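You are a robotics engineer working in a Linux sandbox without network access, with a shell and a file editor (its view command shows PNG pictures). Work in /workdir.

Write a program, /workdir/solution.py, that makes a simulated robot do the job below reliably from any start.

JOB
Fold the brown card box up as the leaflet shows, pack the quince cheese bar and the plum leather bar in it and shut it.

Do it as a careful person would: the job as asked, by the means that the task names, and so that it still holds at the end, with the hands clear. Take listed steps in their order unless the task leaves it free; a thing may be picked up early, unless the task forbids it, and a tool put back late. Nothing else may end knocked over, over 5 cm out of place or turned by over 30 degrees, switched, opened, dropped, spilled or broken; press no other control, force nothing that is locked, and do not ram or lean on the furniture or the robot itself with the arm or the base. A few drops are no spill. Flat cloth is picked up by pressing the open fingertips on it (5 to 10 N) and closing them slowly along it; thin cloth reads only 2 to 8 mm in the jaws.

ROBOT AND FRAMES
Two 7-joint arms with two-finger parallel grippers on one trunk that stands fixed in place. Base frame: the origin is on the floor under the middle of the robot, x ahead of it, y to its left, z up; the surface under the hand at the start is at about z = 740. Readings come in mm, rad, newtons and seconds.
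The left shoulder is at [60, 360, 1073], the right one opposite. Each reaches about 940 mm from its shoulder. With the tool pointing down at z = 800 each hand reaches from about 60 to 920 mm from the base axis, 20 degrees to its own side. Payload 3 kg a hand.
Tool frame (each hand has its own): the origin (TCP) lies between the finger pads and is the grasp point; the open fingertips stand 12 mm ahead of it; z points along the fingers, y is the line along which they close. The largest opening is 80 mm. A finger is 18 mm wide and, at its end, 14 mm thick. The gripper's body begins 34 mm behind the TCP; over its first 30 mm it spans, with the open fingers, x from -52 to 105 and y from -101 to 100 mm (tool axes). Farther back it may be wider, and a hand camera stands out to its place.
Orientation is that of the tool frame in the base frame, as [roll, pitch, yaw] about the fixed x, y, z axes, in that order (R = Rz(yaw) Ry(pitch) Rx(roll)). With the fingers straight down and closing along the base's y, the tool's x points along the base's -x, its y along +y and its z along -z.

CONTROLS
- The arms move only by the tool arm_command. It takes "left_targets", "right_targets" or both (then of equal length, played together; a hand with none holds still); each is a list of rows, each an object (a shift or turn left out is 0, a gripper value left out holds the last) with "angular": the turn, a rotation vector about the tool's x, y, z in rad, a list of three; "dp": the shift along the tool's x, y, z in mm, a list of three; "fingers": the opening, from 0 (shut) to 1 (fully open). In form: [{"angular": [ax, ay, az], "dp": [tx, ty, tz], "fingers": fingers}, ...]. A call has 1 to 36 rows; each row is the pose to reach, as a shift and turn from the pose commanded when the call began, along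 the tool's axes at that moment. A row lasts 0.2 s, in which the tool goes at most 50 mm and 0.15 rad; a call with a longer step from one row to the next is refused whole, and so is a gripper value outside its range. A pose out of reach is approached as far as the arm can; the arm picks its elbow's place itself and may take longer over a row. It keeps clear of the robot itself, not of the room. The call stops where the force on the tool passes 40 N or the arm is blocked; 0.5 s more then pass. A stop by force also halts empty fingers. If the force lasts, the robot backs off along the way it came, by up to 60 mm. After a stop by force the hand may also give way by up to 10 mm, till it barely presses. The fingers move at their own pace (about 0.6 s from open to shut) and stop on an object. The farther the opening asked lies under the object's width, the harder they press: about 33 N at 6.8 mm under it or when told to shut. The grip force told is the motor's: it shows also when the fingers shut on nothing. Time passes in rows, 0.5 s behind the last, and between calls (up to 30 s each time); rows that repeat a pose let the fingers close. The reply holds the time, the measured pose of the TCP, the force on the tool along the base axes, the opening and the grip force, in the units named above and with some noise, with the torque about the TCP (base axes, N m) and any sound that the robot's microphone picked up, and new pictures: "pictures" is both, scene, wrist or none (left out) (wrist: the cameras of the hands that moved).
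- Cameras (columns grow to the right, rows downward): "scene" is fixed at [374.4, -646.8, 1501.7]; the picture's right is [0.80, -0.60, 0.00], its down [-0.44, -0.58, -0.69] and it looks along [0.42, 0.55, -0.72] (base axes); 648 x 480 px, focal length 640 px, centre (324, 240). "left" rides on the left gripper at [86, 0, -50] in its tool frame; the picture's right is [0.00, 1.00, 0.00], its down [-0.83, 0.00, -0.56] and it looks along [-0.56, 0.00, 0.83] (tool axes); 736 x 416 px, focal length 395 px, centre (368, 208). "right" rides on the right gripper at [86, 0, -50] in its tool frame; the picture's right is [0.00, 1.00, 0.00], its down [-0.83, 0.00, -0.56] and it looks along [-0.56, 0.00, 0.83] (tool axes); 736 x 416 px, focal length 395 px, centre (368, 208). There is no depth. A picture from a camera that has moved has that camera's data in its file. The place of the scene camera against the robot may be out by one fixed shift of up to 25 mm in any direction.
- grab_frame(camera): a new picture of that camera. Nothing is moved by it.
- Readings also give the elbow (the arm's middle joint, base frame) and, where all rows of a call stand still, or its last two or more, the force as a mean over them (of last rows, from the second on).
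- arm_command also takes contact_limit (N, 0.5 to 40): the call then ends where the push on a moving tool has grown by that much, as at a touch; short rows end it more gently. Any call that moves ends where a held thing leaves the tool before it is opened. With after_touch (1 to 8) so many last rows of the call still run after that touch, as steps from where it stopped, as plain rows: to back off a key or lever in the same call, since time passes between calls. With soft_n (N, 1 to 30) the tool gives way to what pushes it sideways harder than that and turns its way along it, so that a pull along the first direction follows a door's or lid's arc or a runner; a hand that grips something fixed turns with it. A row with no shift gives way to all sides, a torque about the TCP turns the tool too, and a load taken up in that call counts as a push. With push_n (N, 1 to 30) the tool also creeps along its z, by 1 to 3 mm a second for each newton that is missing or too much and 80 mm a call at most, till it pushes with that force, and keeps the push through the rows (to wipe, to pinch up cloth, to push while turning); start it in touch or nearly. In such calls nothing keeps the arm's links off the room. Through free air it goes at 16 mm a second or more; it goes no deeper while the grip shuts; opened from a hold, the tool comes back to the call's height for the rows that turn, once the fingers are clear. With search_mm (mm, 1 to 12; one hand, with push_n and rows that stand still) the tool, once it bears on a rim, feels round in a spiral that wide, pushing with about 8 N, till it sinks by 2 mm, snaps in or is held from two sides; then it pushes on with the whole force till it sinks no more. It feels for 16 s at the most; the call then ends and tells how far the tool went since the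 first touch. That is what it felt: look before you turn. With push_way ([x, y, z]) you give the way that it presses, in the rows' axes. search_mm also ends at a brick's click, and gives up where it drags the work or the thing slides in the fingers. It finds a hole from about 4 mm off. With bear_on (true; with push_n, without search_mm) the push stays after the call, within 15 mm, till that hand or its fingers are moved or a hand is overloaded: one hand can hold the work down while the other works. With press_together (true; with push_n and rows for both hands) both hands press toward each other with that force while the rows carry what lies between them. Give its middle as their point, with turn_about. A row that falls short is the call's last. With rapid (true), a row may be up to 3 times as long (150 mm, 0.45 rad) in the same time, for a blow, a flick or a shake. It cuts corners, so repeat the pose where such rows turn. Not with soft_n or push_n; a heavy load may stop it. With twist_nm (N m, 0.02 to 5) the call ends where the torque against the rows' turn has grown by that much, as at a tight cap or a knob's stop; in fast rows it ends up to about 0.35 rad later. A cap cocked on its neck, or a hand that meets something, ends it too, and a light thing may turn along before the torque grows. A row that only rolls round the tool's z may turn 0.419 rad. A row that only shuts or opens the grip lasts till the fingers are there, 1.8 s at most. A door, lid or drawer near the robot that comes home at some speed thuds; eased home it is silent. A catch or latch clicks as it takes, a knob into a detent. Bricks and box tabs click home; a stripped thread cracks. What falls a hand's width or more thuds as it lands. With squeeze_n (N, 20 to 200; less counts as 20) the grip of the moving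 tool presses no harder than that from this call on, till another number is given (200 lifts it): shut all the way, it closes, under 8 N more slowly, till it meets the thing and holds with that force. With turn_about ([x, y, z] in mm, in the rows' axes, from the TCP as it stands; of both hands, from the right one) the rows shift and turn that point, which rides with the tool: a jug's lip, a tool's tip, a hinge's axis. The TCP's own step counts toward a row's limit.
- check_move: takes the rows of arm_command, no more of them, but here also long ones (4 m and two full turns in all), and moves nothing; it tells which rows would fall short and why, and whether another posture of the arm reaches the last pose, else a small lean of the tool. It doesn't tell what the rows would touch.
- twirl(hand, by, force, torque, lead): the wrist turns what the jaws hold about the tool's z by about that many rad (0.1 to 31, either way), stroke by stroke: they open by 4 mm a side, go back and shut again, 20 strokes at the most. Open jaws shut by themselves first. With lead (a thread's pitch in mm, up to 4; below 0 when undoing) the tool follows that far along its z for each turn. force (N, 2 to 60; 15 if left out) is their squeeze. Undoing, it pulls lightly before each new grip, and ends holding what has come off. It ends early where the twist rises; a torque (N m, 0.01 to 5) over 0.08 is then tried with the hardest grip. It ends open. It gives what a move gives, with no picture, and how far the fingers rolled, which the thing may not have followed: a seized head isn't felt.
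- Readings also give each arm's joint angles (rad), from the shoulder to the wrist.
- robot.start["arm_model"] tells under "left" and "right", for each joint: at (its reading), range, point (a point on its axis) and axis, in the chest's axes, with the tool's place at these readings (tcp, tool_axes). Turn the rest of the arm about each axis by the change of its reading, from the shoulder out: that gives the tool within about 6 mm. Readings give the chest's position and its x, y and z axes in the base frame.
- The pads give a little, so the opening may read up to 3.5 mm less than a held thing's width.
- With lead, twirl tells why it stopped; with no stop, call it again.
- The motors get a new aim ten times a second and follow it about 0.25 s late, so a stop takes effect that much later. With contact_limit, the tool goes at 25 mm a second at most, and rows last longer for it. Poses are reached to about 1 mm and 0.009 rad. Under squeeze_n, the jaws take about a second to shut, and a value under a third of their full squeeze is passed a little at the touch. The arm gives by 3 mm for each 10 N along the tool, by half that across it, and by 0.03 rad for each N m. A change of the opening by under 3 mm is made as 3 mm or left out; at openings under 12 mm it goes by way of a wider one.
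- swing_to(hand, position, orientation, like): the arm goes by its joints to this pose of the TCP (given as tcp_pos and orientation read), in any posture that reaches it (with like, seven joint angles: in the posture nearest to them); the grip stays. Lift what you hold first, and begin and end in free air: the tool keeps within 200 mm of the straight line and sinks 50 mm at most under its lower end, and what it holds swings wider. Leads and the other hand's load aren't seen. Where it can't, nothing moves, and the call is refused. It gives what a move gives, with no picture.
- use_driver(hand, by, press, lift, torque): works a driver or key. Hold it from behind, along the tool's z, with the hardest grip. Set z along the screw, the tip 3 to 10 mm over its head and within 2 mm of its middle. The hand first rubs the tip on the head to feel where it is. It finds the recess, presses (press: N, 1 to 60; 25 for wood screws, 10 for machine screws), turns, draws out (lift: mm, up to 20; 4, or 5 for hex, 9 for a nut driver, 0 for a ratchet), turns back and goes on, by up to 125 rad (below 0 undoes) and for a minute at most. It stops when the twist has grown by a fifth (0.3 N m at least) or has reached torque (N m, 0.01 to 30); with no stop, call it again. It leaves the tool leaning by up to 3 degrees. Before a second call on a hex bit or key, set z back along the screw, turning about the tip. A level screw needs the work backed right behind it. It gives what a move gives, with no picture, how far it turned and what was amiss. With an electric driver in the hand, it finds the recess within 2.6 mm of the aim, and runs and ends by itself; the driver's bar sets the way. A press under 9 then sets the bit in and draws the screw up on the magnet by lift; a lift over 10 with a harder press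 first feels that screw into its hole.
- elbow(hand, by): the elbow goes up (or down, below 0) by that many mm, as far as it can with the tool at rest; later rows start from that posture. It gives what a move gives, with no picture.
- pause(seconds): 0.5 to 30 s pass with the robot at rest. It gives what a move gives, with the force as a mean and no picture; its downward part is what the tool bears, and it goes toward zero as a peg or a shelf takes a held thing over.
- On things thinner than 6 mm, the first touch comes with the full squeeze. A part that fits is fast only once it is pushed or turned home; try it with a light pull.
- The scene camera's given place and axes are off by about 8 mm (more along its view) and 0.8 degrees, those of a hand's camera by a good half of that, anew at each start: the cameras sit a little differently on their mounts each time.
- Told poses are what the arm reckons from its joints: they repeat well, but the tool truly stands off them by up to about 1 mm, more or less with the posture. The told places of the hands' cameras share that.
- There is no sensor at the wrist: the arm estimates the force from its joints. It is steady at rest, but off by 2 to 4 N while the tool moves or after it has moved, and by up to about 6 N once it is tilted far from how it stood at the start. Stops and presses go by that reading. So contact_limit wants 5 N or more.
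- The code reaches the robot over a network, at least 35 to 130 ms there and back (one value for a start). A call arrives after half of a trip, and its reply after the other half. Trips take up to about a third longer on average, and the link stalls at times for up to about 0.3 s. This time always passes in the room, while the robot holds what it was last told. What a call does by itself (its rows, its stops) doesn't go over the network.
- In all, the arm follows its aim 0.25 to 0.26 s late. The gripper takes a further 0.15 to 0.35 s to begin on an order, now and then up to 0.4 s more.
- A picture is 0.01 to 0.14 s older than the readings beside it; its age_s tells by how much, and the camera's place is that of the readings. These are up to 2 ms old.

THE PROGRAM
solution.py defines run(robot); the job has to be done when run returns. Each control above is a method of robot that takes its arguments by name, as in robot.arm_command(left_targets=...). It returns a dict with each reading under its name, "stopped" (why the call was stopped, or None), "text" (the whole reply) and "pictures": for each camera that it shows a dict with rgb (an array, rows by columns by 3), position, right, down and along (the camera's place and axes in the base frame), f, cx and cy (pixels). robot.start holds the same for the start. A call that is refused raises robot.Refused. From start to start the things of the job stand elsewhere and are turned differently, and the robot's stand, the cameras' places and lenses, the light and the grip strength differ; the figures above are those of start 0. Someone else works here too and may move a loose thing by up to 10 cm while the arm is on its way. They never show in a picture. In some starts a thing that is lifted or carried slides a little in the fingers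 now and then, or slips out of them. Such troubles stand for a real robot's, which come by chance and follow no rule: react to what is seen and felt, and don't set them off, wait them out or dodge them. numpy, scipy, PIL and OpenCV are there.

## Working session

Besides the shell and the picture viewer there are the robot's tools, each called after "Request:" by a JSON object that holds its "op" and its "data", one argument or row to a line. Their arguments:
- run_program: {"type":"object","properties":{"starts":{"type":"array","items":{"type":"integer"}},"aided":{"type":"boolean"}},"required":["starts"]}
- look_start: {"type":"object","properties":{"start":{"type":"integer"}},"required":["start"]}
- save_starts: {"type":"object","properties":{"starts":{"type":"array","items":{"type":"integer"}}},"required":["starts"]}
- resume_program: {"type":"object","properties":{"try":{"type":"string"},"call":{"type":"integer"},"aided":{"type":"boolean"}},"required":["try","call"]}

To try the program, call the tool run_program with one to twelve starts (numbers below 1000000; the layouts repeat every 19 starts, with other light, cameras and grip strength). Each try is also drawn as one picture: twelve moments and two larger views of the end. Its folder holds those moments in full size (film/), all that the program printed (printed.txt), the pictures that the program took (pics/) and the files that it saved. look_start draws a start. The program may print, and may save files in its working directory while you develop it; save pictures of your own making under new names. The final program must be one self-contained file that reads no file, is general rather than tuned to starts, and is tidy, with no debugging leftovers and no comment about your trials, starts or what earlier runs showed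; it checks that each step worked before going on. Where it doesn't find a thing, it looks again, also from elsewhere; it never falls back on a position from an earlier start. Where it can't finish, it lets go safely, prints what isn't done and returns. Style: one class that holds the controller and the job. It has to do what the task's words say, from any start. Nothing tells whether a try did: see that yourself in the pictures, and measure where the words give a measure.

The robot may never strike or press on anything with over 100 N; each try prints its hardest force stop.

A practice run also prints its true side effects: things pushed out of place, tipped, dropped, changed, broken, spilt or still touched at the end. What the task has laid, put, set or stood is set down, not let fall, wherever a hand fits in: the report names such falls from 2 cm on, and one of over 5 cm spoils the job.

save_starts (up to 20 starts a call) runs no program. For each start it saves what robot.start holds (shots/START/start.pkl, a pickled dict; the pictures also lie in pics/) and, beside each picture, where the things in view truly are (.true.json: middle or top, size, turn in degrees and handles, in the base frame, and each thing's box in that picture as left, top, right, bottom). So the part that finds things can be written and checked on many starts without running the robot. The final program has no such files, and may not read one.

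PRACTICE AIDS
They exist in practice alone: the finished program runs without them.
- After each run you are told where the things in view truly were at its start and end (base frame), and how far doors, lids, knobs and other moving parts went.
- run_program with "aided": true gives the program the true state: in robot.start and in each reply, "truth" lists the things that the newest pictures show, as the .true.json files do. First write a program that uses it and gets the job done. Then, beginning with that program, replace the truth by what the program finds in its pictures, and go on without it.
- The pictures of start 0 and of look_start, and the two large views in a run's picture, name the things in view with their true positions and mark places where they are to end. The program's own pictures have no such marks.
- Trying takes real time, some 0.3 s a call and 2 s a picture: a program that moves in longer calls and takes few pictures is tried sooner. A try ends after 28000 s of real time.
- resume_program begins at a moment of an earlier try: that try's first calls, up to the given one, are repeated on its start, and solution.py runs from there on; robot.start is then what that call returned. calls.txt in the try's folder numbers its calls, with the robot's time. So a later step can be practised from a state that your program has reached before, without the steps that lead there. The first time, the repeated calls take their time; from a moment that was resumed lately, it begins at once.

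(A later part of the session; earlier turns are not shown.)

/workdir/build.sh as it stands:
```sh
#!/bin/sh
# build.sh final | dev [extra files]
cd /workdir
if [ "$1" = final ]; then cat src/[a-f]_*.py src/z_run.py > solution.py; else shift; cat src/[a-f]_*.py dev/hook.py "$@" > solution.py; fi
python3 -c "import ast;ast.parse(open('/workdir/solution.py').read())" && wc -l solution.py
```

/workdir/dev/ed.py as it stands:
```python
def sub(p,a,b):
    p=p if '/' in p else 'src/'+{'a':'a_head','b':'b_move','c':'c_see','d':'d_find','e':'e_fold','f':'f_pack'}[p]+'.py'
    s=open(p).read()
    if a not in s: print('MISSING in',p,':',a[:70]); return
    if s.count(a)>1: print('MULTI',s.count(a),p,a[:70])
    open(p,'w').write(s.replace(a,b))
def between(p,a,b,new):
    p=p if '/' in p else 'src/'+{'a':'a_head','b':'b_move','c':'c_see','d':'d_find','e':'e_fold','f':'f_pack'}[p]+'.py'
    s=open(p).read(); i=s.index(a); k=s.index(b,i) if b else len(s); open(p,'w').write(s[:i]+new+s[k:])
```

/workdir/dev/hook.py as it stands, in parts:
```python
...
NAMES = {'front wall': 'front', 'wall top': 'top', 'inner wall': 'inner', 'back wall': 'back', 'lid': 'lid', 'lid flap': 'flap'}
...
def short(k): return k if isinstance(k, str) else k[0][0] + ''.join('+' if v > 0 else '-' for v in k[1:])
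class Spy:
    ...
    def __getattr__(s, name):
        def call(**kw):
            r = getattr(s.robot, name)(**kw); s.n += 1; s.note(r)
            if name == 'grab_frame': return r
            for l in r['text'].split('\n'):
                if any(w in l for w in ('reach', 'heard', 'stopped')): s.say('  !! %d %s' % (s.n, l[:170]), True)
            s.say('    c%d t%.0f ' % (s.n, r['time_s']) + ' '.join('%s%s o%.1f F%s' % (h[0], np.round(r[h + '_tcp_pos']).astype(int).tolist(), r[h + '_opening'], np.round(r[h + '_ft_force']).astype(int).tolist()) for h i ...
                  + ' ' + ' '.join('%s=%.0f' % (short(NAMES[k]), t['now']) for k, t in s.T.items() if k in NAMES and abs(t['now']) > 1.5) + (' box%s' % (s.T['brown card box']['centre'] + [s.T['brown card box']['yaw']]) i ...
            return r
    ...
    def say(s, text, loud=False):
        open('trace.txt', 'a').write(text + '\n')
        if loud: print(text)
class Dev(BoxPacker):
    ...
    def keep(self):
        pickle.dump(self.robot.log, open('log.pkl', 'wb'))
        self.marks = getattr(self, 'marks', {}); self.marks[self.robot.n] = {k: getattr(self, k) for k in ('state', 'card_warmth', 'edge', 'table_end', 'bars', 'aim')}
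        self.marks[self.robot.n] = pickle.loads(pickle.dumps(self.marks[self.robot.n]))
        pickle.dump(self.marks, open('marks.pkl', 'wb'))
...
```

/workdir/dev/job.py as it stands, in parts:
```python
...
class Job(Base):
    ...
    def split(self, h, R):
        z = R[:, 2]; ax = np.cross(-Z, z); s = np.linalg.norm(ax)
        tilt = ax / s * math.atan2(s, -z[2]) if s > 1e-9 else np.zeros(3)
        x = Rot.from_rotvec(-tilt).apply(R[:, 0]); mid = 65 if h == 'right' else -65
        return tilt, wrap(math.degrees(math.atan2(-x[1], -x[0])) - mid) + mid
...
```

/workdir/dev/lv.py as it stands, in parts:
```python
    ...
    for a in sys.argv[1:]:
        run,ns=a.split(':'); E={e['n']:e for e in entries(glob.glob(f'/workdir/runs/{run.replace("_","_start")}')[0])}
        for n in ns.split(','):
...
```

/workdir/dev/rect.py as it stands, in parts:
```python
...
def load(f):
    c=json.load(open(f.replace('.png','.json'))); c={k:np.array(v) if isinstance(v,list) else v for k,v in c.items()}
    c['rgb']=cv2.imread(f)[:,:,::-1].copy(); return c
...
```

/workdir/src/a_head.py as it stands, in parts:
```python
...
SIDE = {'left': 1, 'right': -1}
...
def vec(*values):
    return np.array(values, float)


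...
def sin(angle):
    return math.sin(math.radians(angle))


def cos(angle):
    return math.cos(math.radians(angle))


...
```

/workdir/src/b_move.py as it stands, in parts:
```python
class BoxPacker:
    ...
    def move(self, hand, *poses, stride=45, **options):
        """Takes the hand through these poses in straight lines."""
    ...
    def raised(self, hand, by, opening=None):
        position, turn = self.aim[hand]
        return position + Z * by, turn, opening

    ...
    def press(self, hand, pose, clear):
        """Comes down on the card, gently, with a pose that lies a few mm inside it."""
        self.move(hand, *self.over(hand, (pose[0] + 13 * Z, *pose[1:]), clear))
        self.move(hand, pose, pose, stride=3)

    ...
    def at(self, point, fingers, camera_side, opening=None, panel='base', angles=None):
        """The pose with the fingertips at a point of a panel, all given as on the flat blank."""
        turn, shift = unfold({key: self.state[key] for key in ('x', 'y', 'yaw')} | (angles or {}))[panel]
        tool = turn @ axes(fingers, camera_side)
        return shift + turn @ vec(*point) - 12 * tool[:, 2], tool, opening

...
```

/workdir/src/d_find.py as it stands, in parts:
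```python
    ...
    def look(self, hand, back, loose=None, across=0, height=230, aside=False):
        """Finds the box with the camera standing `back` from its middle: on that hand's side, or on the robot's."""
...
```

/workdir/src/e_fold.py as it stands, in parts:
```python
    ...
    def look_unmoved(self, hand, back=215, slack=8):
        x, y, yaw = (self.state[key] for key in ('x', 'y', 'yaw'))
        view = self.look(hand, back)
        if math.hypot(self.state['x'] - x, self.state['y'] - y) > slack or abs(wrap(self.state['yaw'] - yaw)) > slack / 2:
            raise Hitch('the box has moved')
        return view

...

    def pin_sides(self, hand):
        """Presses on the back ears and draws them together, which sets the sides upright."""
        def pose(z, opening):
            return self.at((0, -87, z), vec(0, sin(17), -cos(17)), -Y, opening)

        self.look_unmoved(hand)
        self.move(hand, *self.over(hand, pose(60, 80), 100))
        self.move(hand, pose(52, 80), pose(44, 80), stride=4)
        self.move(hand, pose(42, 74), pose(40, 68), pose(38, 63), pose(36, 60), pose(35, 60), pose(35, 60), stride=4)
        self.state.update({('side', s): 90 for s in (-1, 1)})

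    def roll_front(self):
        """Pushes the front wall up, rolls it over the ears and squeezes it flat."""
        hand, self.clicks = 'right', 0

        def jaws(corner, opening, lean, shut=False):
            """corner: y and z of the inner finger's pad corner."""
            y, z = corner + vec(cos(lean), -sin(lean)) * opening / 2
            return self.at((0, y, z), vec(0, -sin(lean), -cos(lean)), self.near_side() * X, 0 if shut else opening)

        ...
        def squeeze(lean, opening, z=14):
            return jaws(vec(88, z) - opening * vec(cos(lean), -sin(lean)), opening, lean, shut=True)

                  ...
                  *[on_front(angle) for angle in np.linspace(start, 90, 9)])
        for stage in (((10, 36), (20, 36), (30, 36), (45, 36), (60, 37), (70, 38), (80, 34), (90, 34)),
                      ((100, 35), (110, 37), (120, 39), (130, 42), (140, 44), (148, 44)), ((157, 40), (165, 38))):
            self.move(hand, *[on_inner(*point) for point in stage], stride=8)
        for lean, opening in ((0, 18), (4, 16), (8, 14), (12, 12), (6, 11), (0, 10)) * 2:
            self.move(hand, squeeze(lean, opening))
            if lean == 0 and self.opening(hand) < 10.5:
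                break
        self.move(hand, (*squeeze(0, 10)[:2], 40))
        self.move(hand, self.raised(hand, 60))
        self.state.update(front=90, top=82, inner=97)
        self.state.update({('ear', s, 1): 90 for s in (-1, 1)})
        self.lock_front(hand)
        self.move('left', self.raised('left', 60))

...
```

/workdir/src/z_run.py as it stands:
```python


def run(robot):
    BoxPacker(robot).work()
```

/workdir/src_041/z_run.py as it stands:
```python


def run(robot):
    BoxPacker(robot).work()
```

```bash
cd /workdir && awk '/bar .* p \(.* (89|90|91|-90|-89|-91)\)/{f=1} f' runs/042_start0/trace.txt | head -32 | cut -c1-190; echo; sed -n '/ok c57/,/ok c120/p' runs/042_start3/trace.txt | cut -c1-170
```

```text
  bar 40 p (787 326 91) misfit 0.6 err 0.7 -0.9 0.6
    c41 t82 l[540, 420, 999] o79.7 F[-1, 0, -1]  box[685.0, -94.0, 741.0, -155.0]
    c42 t85 r[706, -201, 970] o80.1 F[1, 0, 0]  box[685.0, -94.0, 741.0, -155.0]
  look 43 r t85 sh0.95 (164 -94 25.6) s-=-1 err x2.1 y0.4 yaw0.6 s--1.0
    c44 t87 r[700, -121, 762] o80.1 F[0, -1, 1]  box[685.0, -94.0, 741.0, -155.0]
    c45 t89 r[701, -120, 755] o80.1 F[-5, -1, 14]  box[686.0, -93.0, 741.0, -155.0]
    c46 t94 r[598, -202, 755] o79.9 F[-2, -7, 15]  box[618.0, -148.0, 741.0, -170.0]
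    c47 t95 r[596, -200, 778] o80.1 F[0, 0, 0]  box[618.0, -148.0, 741.0, -170.0]
    c48 t97 r[580, -264, 970] o80.1 F[1, 0, 0]  box[618.0, -148.0, 741.0, -170.0]
  look 49 r t97 sh0.95 (97 -148 10.8) s-=2 err x1.8 y0.3 yaw0.8 s-1.7
    c50 t99 r[610, -256, 969] o80.1 F[0, -1, 0]  box[618.0, -148.0, 741.0, -170.0]
  look 51 r t99 sh0.96 (97 -148 10.8) s-=3 err x1.6 y0.3 yaw0.8 s-2.5
    c52 t105 r[497, -170, 755] o50.0 F[0, 2, 0]  box[618.0, -148.0, 741.0, -170.0]
    c53 t107 r[498, -171, 755] o2.7 F[0, 2, 2] s-=18 box[621.0, -148.0, 742.0, -170.0]
  !! 54 right hand out of reach, approached as far as the arm can: row 9 (row 9: joint 5, 6 at its end (1 is at the shoulder); short by 7.0 mm and 0.175 rad)
    c54 t110 r[525, -165, 778] o2.7 F[-1, 1, 6] s-=84 box[618.0, -147.0, 741.0, -169.0]
  !! 55 right hand out of reach, approached as far as the arm can: row 4 (row 4: joint 5, 6 at its end (1 is at the shoulder); short by 18.0 mm and 0.0 rad)
    c55 t112 r[522, -166, 787] o39.8 F[0, 0, 0] s-=42 box[637.0, -146.0, 742.0, -171.0]
  !! 56 right hand out of reach, approached as far as the arm can: row 1 (row 1: joint 5, 6 at its end (1 is at the shoulder); short by 32.0 mm and 0.0 rad)
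    c56 t113 r[522, -167, 797] o39.8 F[0, 1, 0] s-=42 box[637.0, -146.0, 742.0, -171.0]
  !! 57 right hand out of reach, approached as far as the arm can: row 4 (row 4: joint 5, 6 at its end (1 is at the shoulder); short by 20.0 mm and 0.0 rad)
    c57 t114 r[519, -167, 807] o45.7 F[0, 0, 0] s-=42 box[637.0, -146.0, 742.0, -171.0]
  !! 58 right hand out of reach, approached as far as the arm can: row 1 (row 1: joint 5, 6 at its end (1 is at the shoulder); short by 24.0 mm and 0.017 rad)
    c58 t115 r[518, -168, 817] o45.7 F[0, 1, 0] s-=42 box[637.0, -146.0, 742.0, -171.0]
  !! 59 right hand out of reach, approached as far as the arm can: row 4 (row 4: joint 5, 6 at its end (1 is at the shoulder); short by 21.0 mm and 0.0 rad)
    c59 t117 r[516, -169, 826] o51.9 F[0, 1, 0] s-=42 box[637.0, -146.0, 742.0, -171.0]
  !! 60 right hand out of reach, approached as far as the arm can: row 1 (row 1: joint 5, 6 at its end (1 is at the shoulder); short by 33.0 mm and 0.017 rad)
    c60 t118 r[514, -169, 835] o51.9 F[0, 1, -1] s-=42 box[637.0, -146.0, 742.0, -171.0]
  !! 61 right hand out of reach, approached as far as the arm can: row 4 (row 4: joint 5, 6 at its end (1 is at the shoulder); short by 21.0 mm and 0.0 rad)
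    c61 t119 r[513, -170, 844] o57.8 F[0, 0, -1] s-=42 box[637.0, -146.0, 742.0, -171.0]
  !! 62 right hand out of reach, approached as far as the arm can: row 1 (row 1: joint 5, 6 at its end (1 is at the shoulder); short by 23.0 mm and 0.017 rad)
    c62 t120 r[511, -170, 854] o57.8 F[0, 0, 0] s-=42 box[637.0, -146.0, 742.0, -171.0]

ok c57 t103 a side bent | s-=50
  look 58 r t103 sh0.90 (91 -166 -4.2) s-=49 err x-2.5 y-0.4 yaw-0.2 s--0.6
    c59 t106 r[525, -160, 767] o79.4 F[0, 0, 0] s-=50 box[615.0, -166.0, 742.0, 176.0]
    c60 t110 r[558, -162, 764] o22.8 F[-8, -2, 20] s-=110 box[631.0, -167.0, 741.0, 175.0]
    c61 t116  s-=110 box[632.0, -167.0, 741.0, 176.0]
    c62 t118 r[530, -160, 823] o67.6 F[2, -2, 0] s-=63 box[635.0, -168.0, 742.0, 176.0]
    c63 t120 r[575, -268, 970] o79.4 F[0, 0, 0] s-=63 box[635.0, -168.0, 742.0, 176.0]
  look 64 r t120 sh0.93 (111 -169 -5.0) s-=64 err x-2.8 y-0.8 yaw-1.0 s-0.3
    c65 t123 r[521, -210, 774] o33.4 F[0, 1, 2] s-=63 box[635.0, -168.0, 742.0, 176.0]
    c66 t124 r[522, -210, 774] o3.0 F[1, 2, 2] s-=63 box[633.0, -169.0, 741.0, 175.0]
    c67 t126 r[502, -210, 774] o2.7 F[0, 2, 1] s-=64 box[610.0, -160.0, 741.0, -180.0]
    c68 t127 r[501, -211, 773] o33.8 F[0, 2, 1] s-=63 box[609.0, -160.0, 742.0, -180.0]
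    c69 t128 r[478, -210, 819] o33.8 F[1, 2, -1] s-=63 box[609.0, -160.0, 742.0, -180.0]
    c70 t131 r[579, -264, 970] o79.4 F[-1, 0, 0] s-=63 box[609.0, -160.0, 742.0, -180.0]
  look 71 r t131 sh0.88 (86 -160 -0.4) s-=63 err x-2.2 y-0.5 yaw-0.4 s-0.1
    c72 t134 r[518, -158, 767] o79.4 F[1, -1, 2] s-=63 box[609.0, -160.0, 742.0, -180.0]
    c73 t138 r[552, -159, 764] o23.6 F[-7, -5, 19] s-=118 box[620.0, -159.0, 741.0, 180.0]
    c74 t144  s-=118 box[620.0, -159.0, 741.0, 180.0]
    c75 t147 r[524, -159, 824] o67.6 F[0, 0, 0] s-=69 box[624.0, -159.0, 742.0, 180.0]
    c76 t148 r[576, -264, 970] o79.4 F[0, 1, 0] s-=69 box[624.0, -159.0, 742.0, 180.0]
  look 77 r t148 sh0.95 (100 -160 -0.7) s-=69 err x-2.7 y-0.8 yaw-0.7 s--0.1
    c78 t151 r[516, -209, 775] o33.8 F[0, 1, 1] s-=69 box[624.0, -159.0, 742.0, 180.0]
    c79 t152 r[516, -209, 775] o3.0 F[2, 2, 2] s-=69 box[621.0, -159.0, 741.0, 179.0]
    c80 t154 r[503, -210, 775] o3.0 F[2, 0, 2] s-=69 box[608.0, -160.0, 742.0, 180.0]
    c81 t155 r[504, -210, 774] o33.8 F[-1, 0, 1] s-=69 box[608.0, -160.0, 742.0, 180.0]
    c82 t156 r[484, -210, 822] o33.8 F[1, 0, -1] s-=69 box[608.0, -160.0, 742.0, 180.0]
    c83 t158 r[578, -264, 970] o80.2 F[0, -1, 1] s-=69 box[608.0, -160.0, 742.0, 180.0]
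  look 84 r t158 sh0.89 (85 -160 -0.8) s-=69 err x-1.7 y-0.2 yaw-0.8 s--0.2
    c85 t161 r[517, -160, 766] o80.2 F[0, -2, 0] s-=69 box[608.0, -160.0, 742.0, 180.0]
    c86 t165 r[550, -160, 764] o24.7 F[-8, -3, 20] e-+=-2 e--=-2 s-=135 box[609.0, -159.0, 741.0, 180.0]
    c87 t172  e-+=-3 e--=-3 s-=136 box[610.0, -159.0, 741.0, 180.0]
    c88 t174 r[523, -160, 823] o67.6 F[2, -2, 0] s-=80 box[613.0, -159.0, 742.0, 180.0]
    c89 t176 r[575, -264, 970] o79.8 F[0, 0, 1] s-=80 box[613.0, -159.0, 742.0, 180.0]
  look 90 r t176 sh0.88 (89 -160 -0.7) s-=80 err x-2.8 y-0.7 yaw-0.7 s-0.1
ok c90 t176 a side stand | s-=80
    c91 t177 r[639, -264, 970] o79.8 F[0, 0, -1] s-=80 box[613.0, -159.0, 742.0, 180.0]
  look 92 r t177 sh0.86 (89 -159 -0.8) s+=1 err x-3.0 y0.1 yaw-0.8 s+0.6
    c93 t180 r[512, -207, 777] o33.4 F[0, 0, 1] s-=80 box[613.0, -159.0, 742.0, 180.0]
    c94 t181 r[512, -207, 777] o3.0 F[2, 0, 2] s-=80 box[610.0, -160.0, 741.0, 179.0]
  !! 95 right hand out of reach, approached as far as the arm can: row 25 (row 25: joint 1, 7 at its end (1 is at the shoulder); short by 8.0 mm and 0.157 rad)
    c95 t187 r[678, -134, 781] o2.7 F[0, 0, 0] s-=87 box[603.0, -208.0, 743.0, 16.0]
    c96 t189 r[680, -135, 841] o39.9 F[0, 0, 1] s-=80 box[603.0, -208.0, 742.0, 16.0]
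    c97 t194 r[579, -284, 970] o79.8 F[1, 0, 0] s-=80 box[603.0, -208.0, 742.0, 16.0]
  look 98 r t194 sh0.90 (79 -209 -164.2) s+=4 err x-2.9 y-0.8 yaw-0.2 s+3.0
    c99 t197 r[599, -317, 970] o79.8 F[0, 1, 0] s-=80 box[603.0, -208.0, 742.0, 16.0]
  look 100 r t197 sh0.90 (80 -210 -164.3) s+=3 err x-2.4 y-1.8 yaw-0.3 s+2.4
    c101 t200 r[681, -136, 777] o34.6 F[0, 0, 1] s-=80 box[603.0, -208.0, 742.0, 16.0]
    c102 t201 r[681, -136, 777] o3.0 F[0, 0, 1] s-=81 box[600.0, -208.0, 742.0, 16.0]
    c103 t203 r[706, -130, 777] o3.0 F[-1, 0, 2] s-=81 box[609.0, -177.0, 742.0, 0.0]
    c104 t204 r[706, -131, 777] o33.8 F[0, -1, 2] s-=80 box[609.0, -177.0, 742.0, 0.0]
    c105 t205 r[714, -131, 827] o33.8 F[1, -1, 0] s-=80 box[609.0, -177.0, 742.0, 0.0]
    c106 t207 r[578, -284, 970] o79.8 F[0, -1, 0] s-=80 box[609.0, -177.0, 742.0, 0.0]
  look 107 r t207 sh0.83 (85 -179 179.4) s+=2 err x-2.8 y-1.6 yaw-0.6 s+1.0
    c108 t212 r[484, -177, 752] o49.8 F[0, 6, -1] s-=80 box[609.0, -177.0, 742.0, 0.0]
    c109 t213 r[484, -177, 753] o3.0 F[1, 4, 0] s-=80 s+=18 box[610.0, -177.0, 742.0, 0.0]
    c110 t216 r[525, -177, 777] o3.0 F[0, -2, 7] s-=80 s+=102 box[609.0, -179.0, 741.0, -1.0]
    c111 t218 r[488, -178, 818] o59.7 F[0, 0, -2] s-=80 s+=50 box[610.0, -180.0, 742.0, -1.0]
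    c112 t221 r[576, -282, 970] o79.4 F[1, 0, 0] s-=80 s+=50 box[610.0, -180.0, 742.0, -1.0]
  look 113 r t221 sh0.92 (86 -182 178.2) s+=51 err x-2.9 y-1.7 yaw-0.8 s+1.4
ok c113 t221 a side bent | s+=50
  look 114 r t221 sh0.92 (86 -182 178.2) s+=51 err x-2.8 y-1.7 yaw-0.8 s+1.2
    c115 t223 r[518, -180, 766] o79.4 F[0, -1, 1] s-=80 s+=50 box[610.0, -180.0, 742.0, -1.0]
    c116 t227 r[552, -180, 764] o24.3 F[-7, -7, 22] s-=80 s+=135 box[612.0, -179.0, 741.0, -1.0]
    c117 t234  s-=80 e+-=-2 s+=135 e++=-2 box[612.0, -179.0, 741.0, -1.0]
    c118 t236 r[525, -180, 823] o68.0 F[1, 0, -1] s-=80 s+=79 box[615.0, -179.0, 742.0, -1.0]
    c119 t238 r[575, -286, 969] o79.8 F[1, 1, -1] s-=80 s+=79 box[615.0, -179.0, 742.0, -1.0]
  look 120 r t238 sh0.84 (91 -180 178.3) s+=80 err x-3.2 y-1.5 yaw-0.7 s+0.6
ok c120 t238 a side stand | s+=79
```

```bash
cd /workdir && python3 - <<'E'
import pickle,numpy as np
np.set_printoptions(precision=2,suppress=True,linewidth=200)
st=pickle.load(open('shots/0/start.pkl','rb'))
for h in ('left','right'):
    print(h,[np.round(j['range'],2).tolist() for j in st['arm_model'][h]['joints']] if 'joints' in st['arm_model'][h] else st['arm_model'][h])
for run in ('042_start3','042_start17','042_start0'):
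    L=pickle.load(open(f'runs/{run}/log.pkl','rb')); print(run); last=None
    for e in L:
        h=e['hand']; r=e['reply']; q=np.array(r[h+'_joint angles'])
        if last is not None and abs(q-last).max()<.06: continue
        last=q
        if h=='right' and e['n']<200: print(e['n'],h[0],np.round(r[h+'_tcp_pos']).astype(int),round(np.degrees(r[h+'_orientation'][2])),q,np.round(r[h+'_elbow']).astype(int))
E
cat dev/kin.py | head -120
```

```text
left {'at': [0.09338, 0.21066, 0.07592, 2.02109, -0.02007, 0.91036, 0.18012], 'range': [[-2.86234, 2.86234], [-1.72788, 1.72788], [-2.86234, 2.86234], [0.10472, 3.03687], [-2.86234, 2.86234], [-0.57596, 3.12414], [-3.64774, 2.07694]], 'point': [[60.0, 360.0, 0.0], [60.0, 360.0, 0.0], [125.8, 353.8, 309.0], [205.3, 340.1, 291.8], [553.8, 278.4, 121.5], [553.8, 278.4, 121.5], [640.4, 262.7, 14.5]], 'axis': [[0.0, 0.0, -1.0], [0.0933, 0.9956, 0.0], [-0.2082, 0.0195, -0.9779], [0.1668, 0.9859, -0.0158], [-0.7771, 0.1413, 0.6133], [0.179, 0.9839, 0.0001], [-0.0003, 0.0, 1.0]], 'slides': [False, False, False, False, False, False, False], 'tcp': [640.4, 262.7, -85.5], 'tool_axes': [[-1.0, -0.0001, -0.0003], [-0.0001, 1.0, 0.0], [0.0003, 0.0, -1.0]]}
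right {'at': [0.10123, 0.16301, 0.08011, 1.88496, -0.01484, 1.0945, 0.1864], 'range': [[-2.86234, 2.86234], [-1.72788, 1.72788], [-2.86234, 2.86234], [0.10472, 3.03687], [-2.86234, 2.86234], [-0.57596, 3.12414], [-3.64774, 2.07694]], 'point': [[60.0, -360.0, 0.0], [60.0, -360.0, 0.0], [111.0, -354.8, 311.8], [191.1, -340.1, 298.5], [563.7, -270.8, 195.6], [563.7, -270.8, 195.6], [650.2, -254.5, 88.6]], 'axis': [[0.0, 0.0, 1.0], [-0.101, 0.9949, 0.0], [0.1614, 0.0164, 0.9868], [-0.1792, 0.9837, 0.013], [0.8731, 0.1651, -0.4587], [-0.1859, 0.9826, -0.0002], [-0.0001, -0.0002, -1.0]], 'slides': [False, False, False, False, False, False, False], 'tcp': [650.2, -254.5, -11.4], 'tool_axes': [[-1.0, -0.0006, 0.0001], [-0.0006, 1.0, -0.0002], [-0.0001, -0.0002, -1.0]]}
042_start3
3 r [ 540 -280 1070] -180 [ 0.08 -0.18  0.08  2.28  0.02  1.04  0.15] [  84 -351 1399]
5 r [ 670  -23 1030] 90 [ 0.53  0.5  -0.02  1.48  0.01  1.17  2.07] [ 254 -250 1311]
7 r [ 669 -402 1030] -90 [-0.18  0.23  0.12  1.88 -0.03  1.04 -1.62] [ 210 -377 1362]
37 r [ 611 -235  971] -116 [-0.02  0.17  0.25  2.13 -0.05  0.84 -0.86] [ 194 -342 1370]
43 r [ 578 -264  970] -90 [-0.32  0.08  0.5   2.27 -0.05  0.81 -1.35] [ 164 -352 1382]
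45 r [ 580 -271  969] -98 [-0.32  0.08  0.49  2.26 -0.05  0.81 -1.23] [ 166 -354 1382]
51 r [ 578 -264  970] -90 [-0.37  0.08  0.55  2.27 -0.06  0.8  -1.35] [ 164 -354 1382]
57 r [ 577 -268  970] -93 [ 0.33  0.07 -0.15  2.26  0.02  0.82 -1.35] [ 161 -339 1383]
71 r [ 579 -264  970] -90 [ 2.48 -0.11 -2.29  2.26 -0.12  0.81 -1.3 ] [ 168 -365 1381]
77 r [ 576 -264  970] -91 [ 1.92 -0.54 -1.67  2.23 -0.66  0.97 -0.91] [ 194 -490 1341]
84 r [ 578 -264  970] -90 [ 1.93 -0.47 -1.7   2.24 -0.59  0.93 -0.96] [ 191 -475 1349]
92 r [ 639 -264  970] -91 [ 2.17 -0.62 -1.88  2.   -0.69  1.04 -0.94] [ 241 -484 1315]
98 r [ 579 -284  970] -90 [ 1.86 -0.9  -1.55  2.19 -0.99  1.22 -0.76] [ 210 -573 1270]
100 r [ 599 -317  970] -74 [ 1.85 -0.96 -1.57  2.14 -1.03  1.25 -1.09] [ 210 -586 1255]
107 r [ 578 -284  970] -90 [ 1.86 -0.92 -1.55  2.19 -1.01  1.23 -0.75] [ 211 -576 1265]
113 r [ 576 -282  970] -91 [ 1.85 -0.59 -1.63  2.24 -0.73  0.99 -0.9 ] [ 190 -511 1332]
122 r [ 607 -309  971] -92 [ 1.93 -0.63 -1.73  2.13 -0.75  1.04 -0.94] [ 205 -517 1320]
129 r [ 588 -189  970] -90 [ 2.13 -0.94 -1.61  2.09 -1.02  1.25 -0.59] [ 266 -534 1258]
134 r [ 587 -189  970] -90 [ 2.13 -0.94 -1.61  2.09 -1.02  1.24 -0.59] [ 266 -534 1258]
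153 r [ 585 -186  970] -92 [ 2.13 -0.97 -1.59  2.08 -1.03  1.27 -0.56] [ 269 -537 1251]
173 r [ 582 -212  970] -91 [ 2.06 -0.93 -1.59  2.13 -1.01  1.24 -0.62] [ 252 -545 1261]
177 r [ 580 -213  970] -91 [ 2.05 -0.71 -1.66  2.16 -0.83  1.09 -0.71] [ 231 -510 1307]
042_start17
3 r [ 540 -281 1070] 180 [ 0.1  -0.18  0.07  2.28  0.01  1.04  0.15] [  84 -352 1399]
5 r [ 670  -38 1031] 90 [ 0.44  0.47  0.05  1.51 -0.02  1.15  2.07] [ 254 -263 1317]
7 r [ 670 -418 1032] -90 [-0.26  0.23  0.18  1.88 -0.05  1.03 -1.63] [ 209 -384 1362]
37 r [ 662 -280  970] -91 [-0.11  0.29  0.26  1.96 -0.09  0.9  -1.35] [ 229 -358 1352]
43 r [ 628 -264  970] -90 [-0.12  0.21  0.29  2.08 -0.07  0.86 -1.35] [ 204 -353 1366]
58 r [ 701 -264  970] -90 [-0.07  0.41  0.25  1.79 -0.12  0.95 -1.35] [ 260 -354 1331]
65 r [ 629 -284  970] -90 [ 0.15  0.2  -0.02  2.09  0.01  0.87 -1.44] [ 202 -340 1367]
71 r [ 623 -284  970] -91 [-0.43  0.21  0.57  2.12 -0.15  0.84 -1.32] [ 201 -375 1367]
85 r [ 628 -284  970] -90 [-0.22  0.21  0.36  2.1  -0.09  0.85 -1.37] [ 203 -362 1367]
93 r [ 659 -309  969] -91 [-0.23  0.28  0.34  1.98 -0.12  0.89 -1.39] [ 225 -371 1354]
100 r [ 636 -190  970] -90 [-0.01  0.28  0.32  1.99 -0.11  0.89 -1.22] [ 223 -337 1355]
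105 r [ 636 -189  970] -90 [-0.01  0.28  0.32  1.99 -0.11  0.89 -1.22] [ 223 -336 1355]
119 r [ 633 -188  971] -91 [ 0.05  0.27  0.26  2.   -0.09  0.88 -1.21] [ 219 -331 1357]
124 r [ 632 -188  970] -91 [ 0.05  0.27  0.25  2.   -0.08  0.89 -1.21] [ 219 -331 1357]
144 r [ 632 -212  970] -91 [-0.01  0.25  0.27  2.03 -0.08  0.87 -1.25] [ 214 -339 1360]
159 r [ 634 -214  970] -91 [ 0.11  0.25  0.14  2.02 -0.04  0.88 -1.28] [ 215 -331 1359]
167 r [ 633 -188  970] -90 [ 0.14  0.27  0.16  2.   -0.06  0.88 -1.24] [ 218 -325 1357]
042_start0
3 r [ 540 -280 1070] -180 [ 0.09 -0.18  0.07  2.28  0.01  1.04  0.15] [  84 -352 1399]
5 r [ 670   39 1030] 90 [ 0.76  0.63 -0.25  1.28  0.15  1.24  2.07] [ 257 -203 1281]
7 r [ 670 -343 1031] -90 [ 0.07  0.23 -0.04  1.88  0.01  1.04 -1.55] [ 211 -353 1363]
43 r [ 706 -201  970] -65 [ 0.17  0.45  0.08  1.71 -0.04  0.98 -1.75] [ 268 -317 1321]
49 r [ 580 -264  970] -90 [ 0.36  0.08 -0.17  2.25  0.01  0.81 -1.4 ] [ 164 -337 1382]
51 r [ 610 -256  969] -80 [ 0.34  0.16 -0.16  2.15  0.04  0.83 -1.59] [ 187 -329 1372]
import pickle, numpy as np, math
from scipy.spatial.transform import Rotation as Rot
S=pickle.load(open('/workdir/shots/0/start.pkl','rb'))
def rodr(a,t):
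    K=np.array([[0,-a[2],a[1]],[a[2],0,-a[0]],[-a[1],a[0],0]]); return np.eye(3)+math.sin(t)*K+(1-math.cos(t))*K@K
class Arm:
    def __init__(s,h):
        m=S['arm_model'][h]; s.h=h
        s.at=np.array(m['at']); s.rng=np.array(m['range']); o=np.array([0,0,1073.])
        s.pt=np.array(m['point'])+o; s.ax=np.array(m['axis']); s.ax/=np.linalg.norm(s.ax,axis=1)[:,None]
        s.tcp=np.array(m['tcp'])+o; s.R0=Rot.from_matrix(np.array(m['tool_axes']).T).as_matrix()
    def fk(s,q):
        R=np.eye(3); t=np.zeros(3); P=[];A=[]
        for i in range(7):
            p=R@s.pt[i]+t; a=R@s.ax[i]; P.append(p);A.append(a)
            Q=rodr(a,q[i]-s.at[i]); R=Q@R; t=Q@(t-p)+p
        return R@s.tcp+t, R@s.R0, np.array(P), np.array(A)
    def ik(s,p,R,q,it=30):
        q=np.array(q,float)
        for k in range(it):
            pp,RR,P,A=s.fk(q)
            e=np.r_[(p-pp)/300,Rot.from_matrix(R@RR.T).as_rotvec()]
            if np.linalg.norm(e)<3e-4: break
            J=np.vstack([np.cross(A,pp-P).T/300,A.T])
            w=np.ones(7)
            for _ in range(3):
                Jw=J*w
                dq=w*(Jw.T@np.linalg.solve(Jw@Jw.T+1e-3*np.eye(6),e))
                lo=s.rng[:,0].copy(); lo[3]=0.5
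                bad=((q+dq<lo)|(q+dq>s.rng[:,1]))&(w>0)
                if not bad.any(): break
                w[bad]=0
            q=np.clip(q+dq*min(1,0.3/max(1e-9,abs(dq).max())),lo,s.rng[:,1])
        pp,RR,_,_=s.fk(q)
        return q,np.linalg.norm(p-pp),np.linalg.norm(Rot.from_matrix(R@RR.T).as_rotvec())
    def spheres(s,q,opening=0):
        p,R,P,A=s.fk(q); out=[]
        def cap(a,b,r,n,name):
            for t in np.linspace(0,1,n): out.append((*(a+(b-a)*t),r,name))
        cap(P[1],P[2],62,5,0); cap(P[3]-A[3]*55,P[3]+A[3]*55,58,3,1)
        u=A[4]*np.sign(A[4]@(P[4]-P[3])); f0=P[4]-384*u
        cap(f0,f0+u*140,58,3,2)
        side=A[5]*(1 if s.h=='right' else 1)
        cap(f0+u*170+side*55,P[4]+side*75,38,5,3)
        cap(P[4]-side*5,P[4]+side*50,50,2,4)
        z=R[:,2]; top=p-207*z
        cap(top-z*35,top+z*70,47,4,5); cap(P[4],top,48,3,4)
        T=lambda *v:p+R@np.array(v,float)
        cap(T(0,-75,-60),T(0,75,-60),27,7,6); cap(T(0,-72,-85),T(0,72,-85),30,6,6)
        cap(T(86,0,-52),T(92,0,-56),18,2,7); cap(T(30,0,-90),T(86,0,-55),8,5,7)
        cap(T(-40,0,-70),T(-40,0,-110),12,3,7)
        for sg in (-1,1): cap(T(0,sg*(opening/2+7),3),T(0,sg*(opening/2+14),-30),10,4,8)
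        return np.array(out)
ARM={h:Arm(h) for h in ('left','right')}
NAMES=['upper','elbow','fore','fore2','wrist','link7','hand','cam','finger']
def gap(ql,qr,ol=0,orr=0):
    a=ARM['left'].spheres(ql,ol); b=ARM['right'].spheres(qr,orr)
    d=np.linalg.norm(a[:,None,:3]-b[None,:,:3],axis=2)-a[:,None,3]-b[None,:,3]
    i,j=np.unravel_index(d.argmin(),d.shape); return d[i,j],NAMES[int(a[i,4])],NAMES[int(b[j,4])]
class Fake:
    """kinematic stand-in for the robot"""
    class Refused(Exception): pass
    def __init__(s,start=0,box=None):
        import json
        s.start=pickle.load(open(f'/workdir/shots/{start}/start.pkl','rb'))
        s.q={h:np.array(s.start[h+'_joint angles']) for h in ARM}; s.o={h:80. for h in ARM}
        s.pose={h:(np.array(s.start[h+'_tcp_pos']),Rot.from_euler('xyz',s.start[h+'_orientation']).as_matrix()) for h in ARM}
        T={}
        for c in ['scene','left','right']:
            for t in json.load(open(f'/workdir/shots/{start}/pics/000_{c}.true.json'))['things']: T[t['name']]=t
        if box: T['brown card box'].update(centre=[box[0],box[1],741],yaw=180+box[2])
        s.truth=list(T.values()); s.start['truth']=s.truth; s.t=0; s.n=0; s.verbose=True
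    def reply(s,text=''):
        r=dict(s.start); r.update(text=text,stopped=None,time_s=s.t)
        for h in ARM:
            r[h+'_tcp_pos']=s.pose[h][0].tolist(); r[h+'_orientation']=Rot.from_matrix(s.pose[h][1]).as_euler('xyz').tolist(); r[h+'_joint angles']=s.q[h].tolist(); r[h+'_opening']=s.o[h]
        return r
    def arm_command(s,left_targets=None,right_targets=None,**kw):
        rows={h:t for h,t in (('left',left_targets),('right',right_targets)) if t}
        p0=dict(s.pose); n=len(next(iter(rows.values()))); worst=(1e9,); err={h:(0,0) for h in rows}; low={h:(1e9,) for h in rows}; s.n+=1
        assert n<=36
        for i in range(n):
            for h,t in rows.items():
                w=t[i]; p=p0[h][0]+p0[h][1]@np.array(w.get('dp',[0,0,0])); R=p0[h][1]@Rot.from_rotvec(w.get('angular',[0,0,0])).as_matrix()
                if 'fingers' in w: s.o[h]=80*w['fingers']
                s.q[h],e,ea=ARM[h].ik(p,R,s.q[h]); s.pose[h]=(p,R); err[h]=max(err[h],(e,ea))
                sp=ARM[h].spheres(s.q[h],s.o[h]); sp=sp[(sp[:,4]<8)&(sp[:,0]+sp[:,3]>505)]
                if len(sp): k=(sp[:,2]-sp[:,3]).argmin(); low[h]=min(low[h],(sp[k,2]-sp[k,3]-740,NAMES[int(sp[k,4])]))
            worst=min(worst,gap(s.q['left'],s.q['right'],s.o['left'],s.o['right'])+(i,))
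        s.t+=0.2*n+0.6
        msg=''
        if worst[0]<35: msg+=' GAP %.0f %s-%s row %d'%worst
        for h in rows:
            if err[h][0]>1.5 or err[h][1]>0.01: msg+=' %s SHORT %.0f %.2f'%(h,*err[h])
            if low[h][0]<8: msg+=' %s LOW %.0f %s'%(h,*low[h])
            m=np.minimum(s.q[h]-ARM[h].rng[:,0],ARM[h].rng[:,1]-s.q[h]); m[3]=min(m[3],s.q[h][3]-0.5)
            if m.min()<0.15: msg+=' %s LIMIT j%d %s'%(h,m.argmin()+1,np.round(s.q[h],2).tolist())
        if msg and s.verbose: print('   [fake call %d]'%s.n,msg)
        return s.reply()
    def swing_to(s,hand,position,orientation,like=None):
        R=Rot.from_euler('xyz',orientation).as_matrix(); p=np.array(position)
        s.q[hand],e,ea=ARM[hand].ik(p,R,like if like is not None else s.q[hand],200); s.pose[hand]=(p,R); s.t+=3
        if e>1: print('   swing SHORT',e)
        return s.reply()
    def pause(s,seconds): s.t+=seconds; return s.reply()
    def grab_frame(s,camera): return s.reply()
```

```bash
cd /workdir && python3 - <<'E'
exec(open('dev/ed.py').read())
between('e','    def pin_sides(','    def roll_front(','''    def pin_sides(self, hand):
        """Pins the bottom with the fingertips. The palm then bears on the back ears, which sets the sides upright."""
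        self.look_unmoved(hand)
        position, turn, _ = self.at((0, -72, -1), vec(0, sin(10), -cos(10)), -Y)
        self.press(hand, (position, turn, 20), 100)
        self.state.update({('side', s): 89 for s in (-1, 1)})

''')
between('e',"        self.move(hand, (*squeeze(0, 10)[:2], 40))",None,'''        for z in (3, 0, -3):
            position, turn, _ = squeeze(0, 10, z)
            self.move(hand, self.raised(hand, 0, 13))
            self.move(hand, (position, turn, 13), stride=3)
            self.move(hand, (position, turn, 0))
            if self.clicks > 1:
                break
        self.move(hand, (*squeeze(0, 10, 6)[:2], 40))
        self.move(hand, self.raised(hand, 120))
        self.move('left', self.raised('left', 70))
        self.state.update(front=90, top=82, inner=97)
        self.state.update({('ear', s, 1): 90 for s in (-1, 1)})
''')
sub('dev/hook.py',"'%s=%.0f' % (short(NAMES[k]), t['now'])","'%s=%.1f' % (short(NAMES[k]), t['now'])")
E
cat > dev/mk.py <<'E'
"""mk.py RUN:MARK ... -> dev/_marks.py with the controller's memory at these marks"""
import sys,pickle,base64,glob
M=[]
for a in sys.argv[1:]:
    run,n=a.split(':'); d=f'/workdir/runs/{run.replace("_","_start")}'
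    m=pickle.load(open(d+'/marks.pkl','rb'))[int(n)]
    t=[float(l.split()[1]) for l in open(d+'/calls.txt') if l.split()[0]==n][0]
    M.append((t,m)); print(a,t)
open('/workdir/dev/_marks.py','w').write(f'''
import base64
MARKS = pickle.loads(base64.b64decode({base64.b64encode(pickle.dumps(M))!r}))
def resumed(robot):
    j = Dev(Spy(robot))
    m = min(MARKS, key=lambda m: abs(m[0] - robot.start['time_s']) + sum(np.linalg.norm(m[1]['aim'][h][0] - j.aim[h][0]) for h in SIDE))[1]
    for k in ('state', 'card_warmth', 'edge', 'table_end', 'bars'): setattr(j, k, m[k])
    return j
''')
E
grep "front wall raised" runs/042_start{6,7,13,14,15,17}/trace.txt
python3 dev/mk.py 042_13:145 042_6:167 042_7:165 042_14:151 042_17:159
cat > dev/x2.py <<'E'
def run(robot):
    j = resumed(robot); say = j.robot.say
    j.robot.say = lambda t, loud=False: say(re.sub(r' e[-+]-=\S+', '', t), True)
    try:
        j.look('right', 215, {'front': range(15, 94, 3)})
        j.roll_front()
    except Hitch as e: print(e)
    finally: j.keep()
E
./build.sh dev dev/_marks.py dev/x2.py
```

```text
runs/042_start6/trace.txt:ok c167 t359 front wall raised | front=28
runs/042_start7/trace.txt:ok c165 t350 front wall raised | front=28
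runs/042_start13/trace.txt:ok c145 t316 front wall raised | front=29
runs/042_start14/trace.txt:ok c151 t326 front wall raised | front=28
runs/042_start15/trace.txt:ok c153 t323 front wall raised | front=28
runs/042_start17/trace.txt:ok c159 t333 front wall raised | front=28
042_13:145 315.9
042_6:167 359.5
042_7:165 349.6
042_14:151 326.1
042_17:159 332.9
1120 solution.py
```

Request:
{"op": "resume_program", "data": {
  "try": "042_start13",
  "call": 144,
  "aided": true
}}

```text
start 13: the program ran to its end; ended at 335 s after 11 calls; force stops 1, the hardest at 55 N; side effects: sk box inner is still touched; sk box left back ear is still touched; picture: runs/043_start13/film.png
truly, at the start (base frame, mm): brown card box middle [701.0, -147.0, 741.0], turned -174.0 degrees; quince cheese bar middle [667.0, 112.0, 750.0], turned 122.0 degrees; brown card box inside top [701.0, -149.0, 743.0], turned -174.0 degrees; plum leather bar middle [899.0, 167.0, 750.0], turned -5.0 degrees; brown card box right back ear middle [599.0, -270.0, 741.0], turned to 0.0 degrees (shut 90.0, open 0.0); brown card box right lid wing middle [621.0, -377.0, 741.0], turned to 0.0 degrees (shut 90.0, open 0.0); brown card box right side middle [586.0, -160.0, 741.0], turned to 0.0 degrees (shut 90.0, open 0.0); brown card box back wall middle [713.0, -258.0, 741.0], turned to -0.0 degrees (shut 90.0, open 0.0); brown card box lid middle [725.0, -362.0, 741.0], turned to 0.0 degrees (shut 90.0, open 0.0); brown card box right front ear middle [574.0, -49.0, 741.0], turned to -0.0 degrees (shut 90.0, open 0.0); brown card box lid flap middle [736.0, -463.0, 741.0], turned to 0.0 degrees (shut 90.0, open 0.0); brown card box left back ear middle [828.0, -244.0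, 741.0], turned to 0.0 degrees (shut 90.0, open 0.0); brown card box left lid wing middle [830.0, -354.0, 741.0], turned to 0.0 degrees (shut 90.0, open 0.0); brown card box front wall middle [689.0, -37.0, 741.0], turned to -0.0 degrees (shut 90.0, open 0.0); brown card box left side middle [816.0, -135.0, 741.0], turned to 0.0 degrees (shut 90.0, open 0.0); brown card box wall top middle [686.0, -10.0, 741.0], turned to -0.0 degrees (shut 90.0, open 0.0)
truly, at the end (base frame, mm): brown card box middle [636.0, -58.0, 741.0], turned -1.0 degrees; brown card box inside top [637.0, -56.0, 743.0], turned -1.0 degrees; plum leather bar middle [833.0, 325.0, 750.0], turned -90.0 degrees; brown card box wall top middle [635.0, -140.0, 792.0], turned to 52.6 degrees (shut 90.0, open 0.0); brown card box inner wall middle [636.0, -114.0, 794.0], turned to 35.8 degrees (shut 90.0, open 0.0); brown card box front wall middle [635.0, -144.0, 766.0], turned to 91.1 degrees (shut 90.0, open 0.0); brown card box back wall middle [638.0, 53.0, 742.0], turned to 0.0 degrees (shut 90.0, open 0.0); brown card box left back ear middle [570.0, 28.0, 768.0], turned to 86.8 degrees (shut 90.0, open 0.0); brown card box right back ear middle [705.0, 27.0, 769.0], turned to 84.5 degrees (shut 90.0, open 0.0); brown card box left front ear middle [570.0, -135.0, 769.0], turned to 98.9 degrees (shut 90.0, open 0.0); brown card box right front ear middle [702.0, -136.0, 769.0], turned to 101.4 degrees (shut 90.0, open 0.0); brown card box left side middle [542.0, -56.0, 766.0], turned to 83.2 degrees (shut 90.0, open 0.0); brown card box right side middle [731.0, -59.0, 765.0], turned to 82.8 degrees (shut 90.0, open 0.0); brown card box lid middle [639.0, 159.0, 742.0], turned to -0.0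 degrees (shut 90.0, open 0.0); brown card box left lid wing middle [534.0, 163.0, 742.0], turned to 0.1 degrees (shut 90.0, open 0.0); brown card box right lid wing middle [745.0, 160.0, 742.0], turned to 0.1 degrees (shut 90.0, open 0.0)
truly, parts that move: brown card box right back ear turns from 90 (shut) to 0 (open) degrees: 0 at the start, -2 to 146.9 on the way, 84.5 at the end; brown card box right lid wing turns from 90 (shut) to 0 (open) degrees: 0 at the start, 0 to 0.1 on the way, 0.1 at the end; brown card box right side turns from 90 (shut) to 0 (open) degrees: 0 at the start, 0 to 135.3 on the way, 82.8 at the end; brown card box back wall turns from 90 (shut) to 0 (open) degrees: -0 at the start, -1.2 to 0.7 on the way, 0 at the end; brown card box lid turns from 90 (shut) to 0 (open) degrees: 0 at the start, 0 to 0.9 on the way, -0 at the end; brown card box right front ear turns from 90 (shut) to 0 (open) degrees: -0 at the start, -2 to 146.7 on the way, 101.4 at the end; brown card box lid flap turns from 90 (shut) to 0 (open) degrees: 0 at the start, 0 to 0 on the way, 0 at the end; brown card box left back ear turns from 90 (shut) to 0 (open) degrees: 0 at the start, -1.9 to 147.4 on the way, 86.8 at the end
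    c1 t317 r[630, -188, 970] o80.0 F[0, 0, -1] e++=83.8 front=28.7 e-+=83.4 s+=79.5 s-=79.5 box[633.0, -60.0, 742.0, 0.0]
  look 2 r t317 sh0.92 (62 -60 179.5) front=28 err x-1.9 y-0.2 yaw-0.5 front-0.5
    c3 t320 l[633, 69, 971] o79.8 F[-1, 2, 0] e++=83.8 front=28.7 e-+=83.4 s+=79.5 s-=79.5 box[633.0, -60.0, 742.0, 0.0]
  look 4 l t320 sh0.94 (63 -60 179.5)  err x-1.4 y-0.2 yaw-0.5
    c5 t323 l[632, 14, 764] o19.9 F[0, 0, 1] e++=83.8 front=28.7 e-+=83.4 s+=79.5 s-=79.5 box[633.0, -60.0, 742.0, 0.0]
    c6 t324 l[636, 14, 761] o19.9 F[-3, 4, 17] e++=83.8 front=28.7 e-+=83.4 s+=81.9 s-=77.5 box[633.0, -60.0, 741.0, 0.0]
  look 7 r t324 sh0.94 (62 -60 179.5)  err x-1.5 y-0.3 yaw-0.5
    c8 t329 r[629, -301, 791] o50.0 F[1, 0, -1] e++=83.8 front=28.7 e-+=83.4 s+=82.0 s-=77.8 box[633.0, -60.0, 741.0, 0.0]
    c9 t331 r[630, -189, 828] o49.8 F[2, -3, 0] inner=4.7 top=5.6 e++=88.6 front=84.8 e-+=88.2 s+=82.3 s-=78.2 box[633.0, -60.0, 743.0, 0.0]
    c10 t334 r[632, -134, 803] o43.0 F[-1, -9, 10] inner=17.7 top=58.1 e++=123.1 front=93.5 e-+=112.3 s+=82.1 s-=81.0 box[633.0, -60.0, 741.0, 0.0]
  !! 11 stopped in row 4 (right hand): the force on the tool passed its limit at 55 N (the readings are from after the stop); the commanded pose is now the measured one
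    c11 t335 r[635, -131, 802] o41.8 F[3, -1, 3] inner=35.8 top=51.9 e++=102.8 front=91.6 e-+=101.9 s+=83.2 s-=82.7 box[636.0, -58.0, 741.0, -1.0]
the right hand was stopped: stopped in row 4 (right hand): the force on the tool passed its limit at 55 N (the readings are from after the stop); the commanded pose is now the measured one
```

```bash
cd /workdir; ls runs | tr '\n' ' '; echo; for d in runs/0{1,2,3}*; do f=$d/printed.txt; [ -f $f ] && m=$(grep -oE "(s[-+]|RS|LS|side)[=: ]+1[3-7][0-9]" $f | grep -oE "1[3-7][0-9]" | sort -n | tail -1) && [ -n "$m" ] && echo $d $m; done; ls *.md *.txt dev 2>/dev/null | tr '\n' ' '
```

```text
002_start8 003_start8 004_start5 005_start5 006_start5 007_start5 008_start5 009_start5 010_start8 011_start14 012_start14 013_start14 014_start14 015_start14 016_start14 017_start14 017_start16 017_start7 018_start14 019_start14 020_start14 021_start14 022_start14 023_start14 024_start14 025_start14 026_start14 027_start14 028_start14 029_start14 030_start14 031_start14 032_start14 033_start14 034_start14 035_start14 036_start14 037_start14 037_start2 037_start9 038_start14 038_start2 038_start9 039_start17 040_start17 041_start13 041_start14 041_start3 041_start9 042_start0 042_start13 042_start14 042_start15 042_start17 042_start3 042_start6 042_start7 043_start13 
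runs/016_start14 153
runs/017_start14 135
runs/017_start16 134
runs/017_start7 144
runs/018_start14 137
runs/022_start14 137
runs/024_start14 138
dev: _marks.py base.py close.py col.py dry.py e1.py e2.py e3.py e4.py ed.py edges.py geo.py hook.py job.py kin.py lay.py lid.py lv.py mk.py mont.py rect.py t1.py vt.py x1.py x2.py 
```

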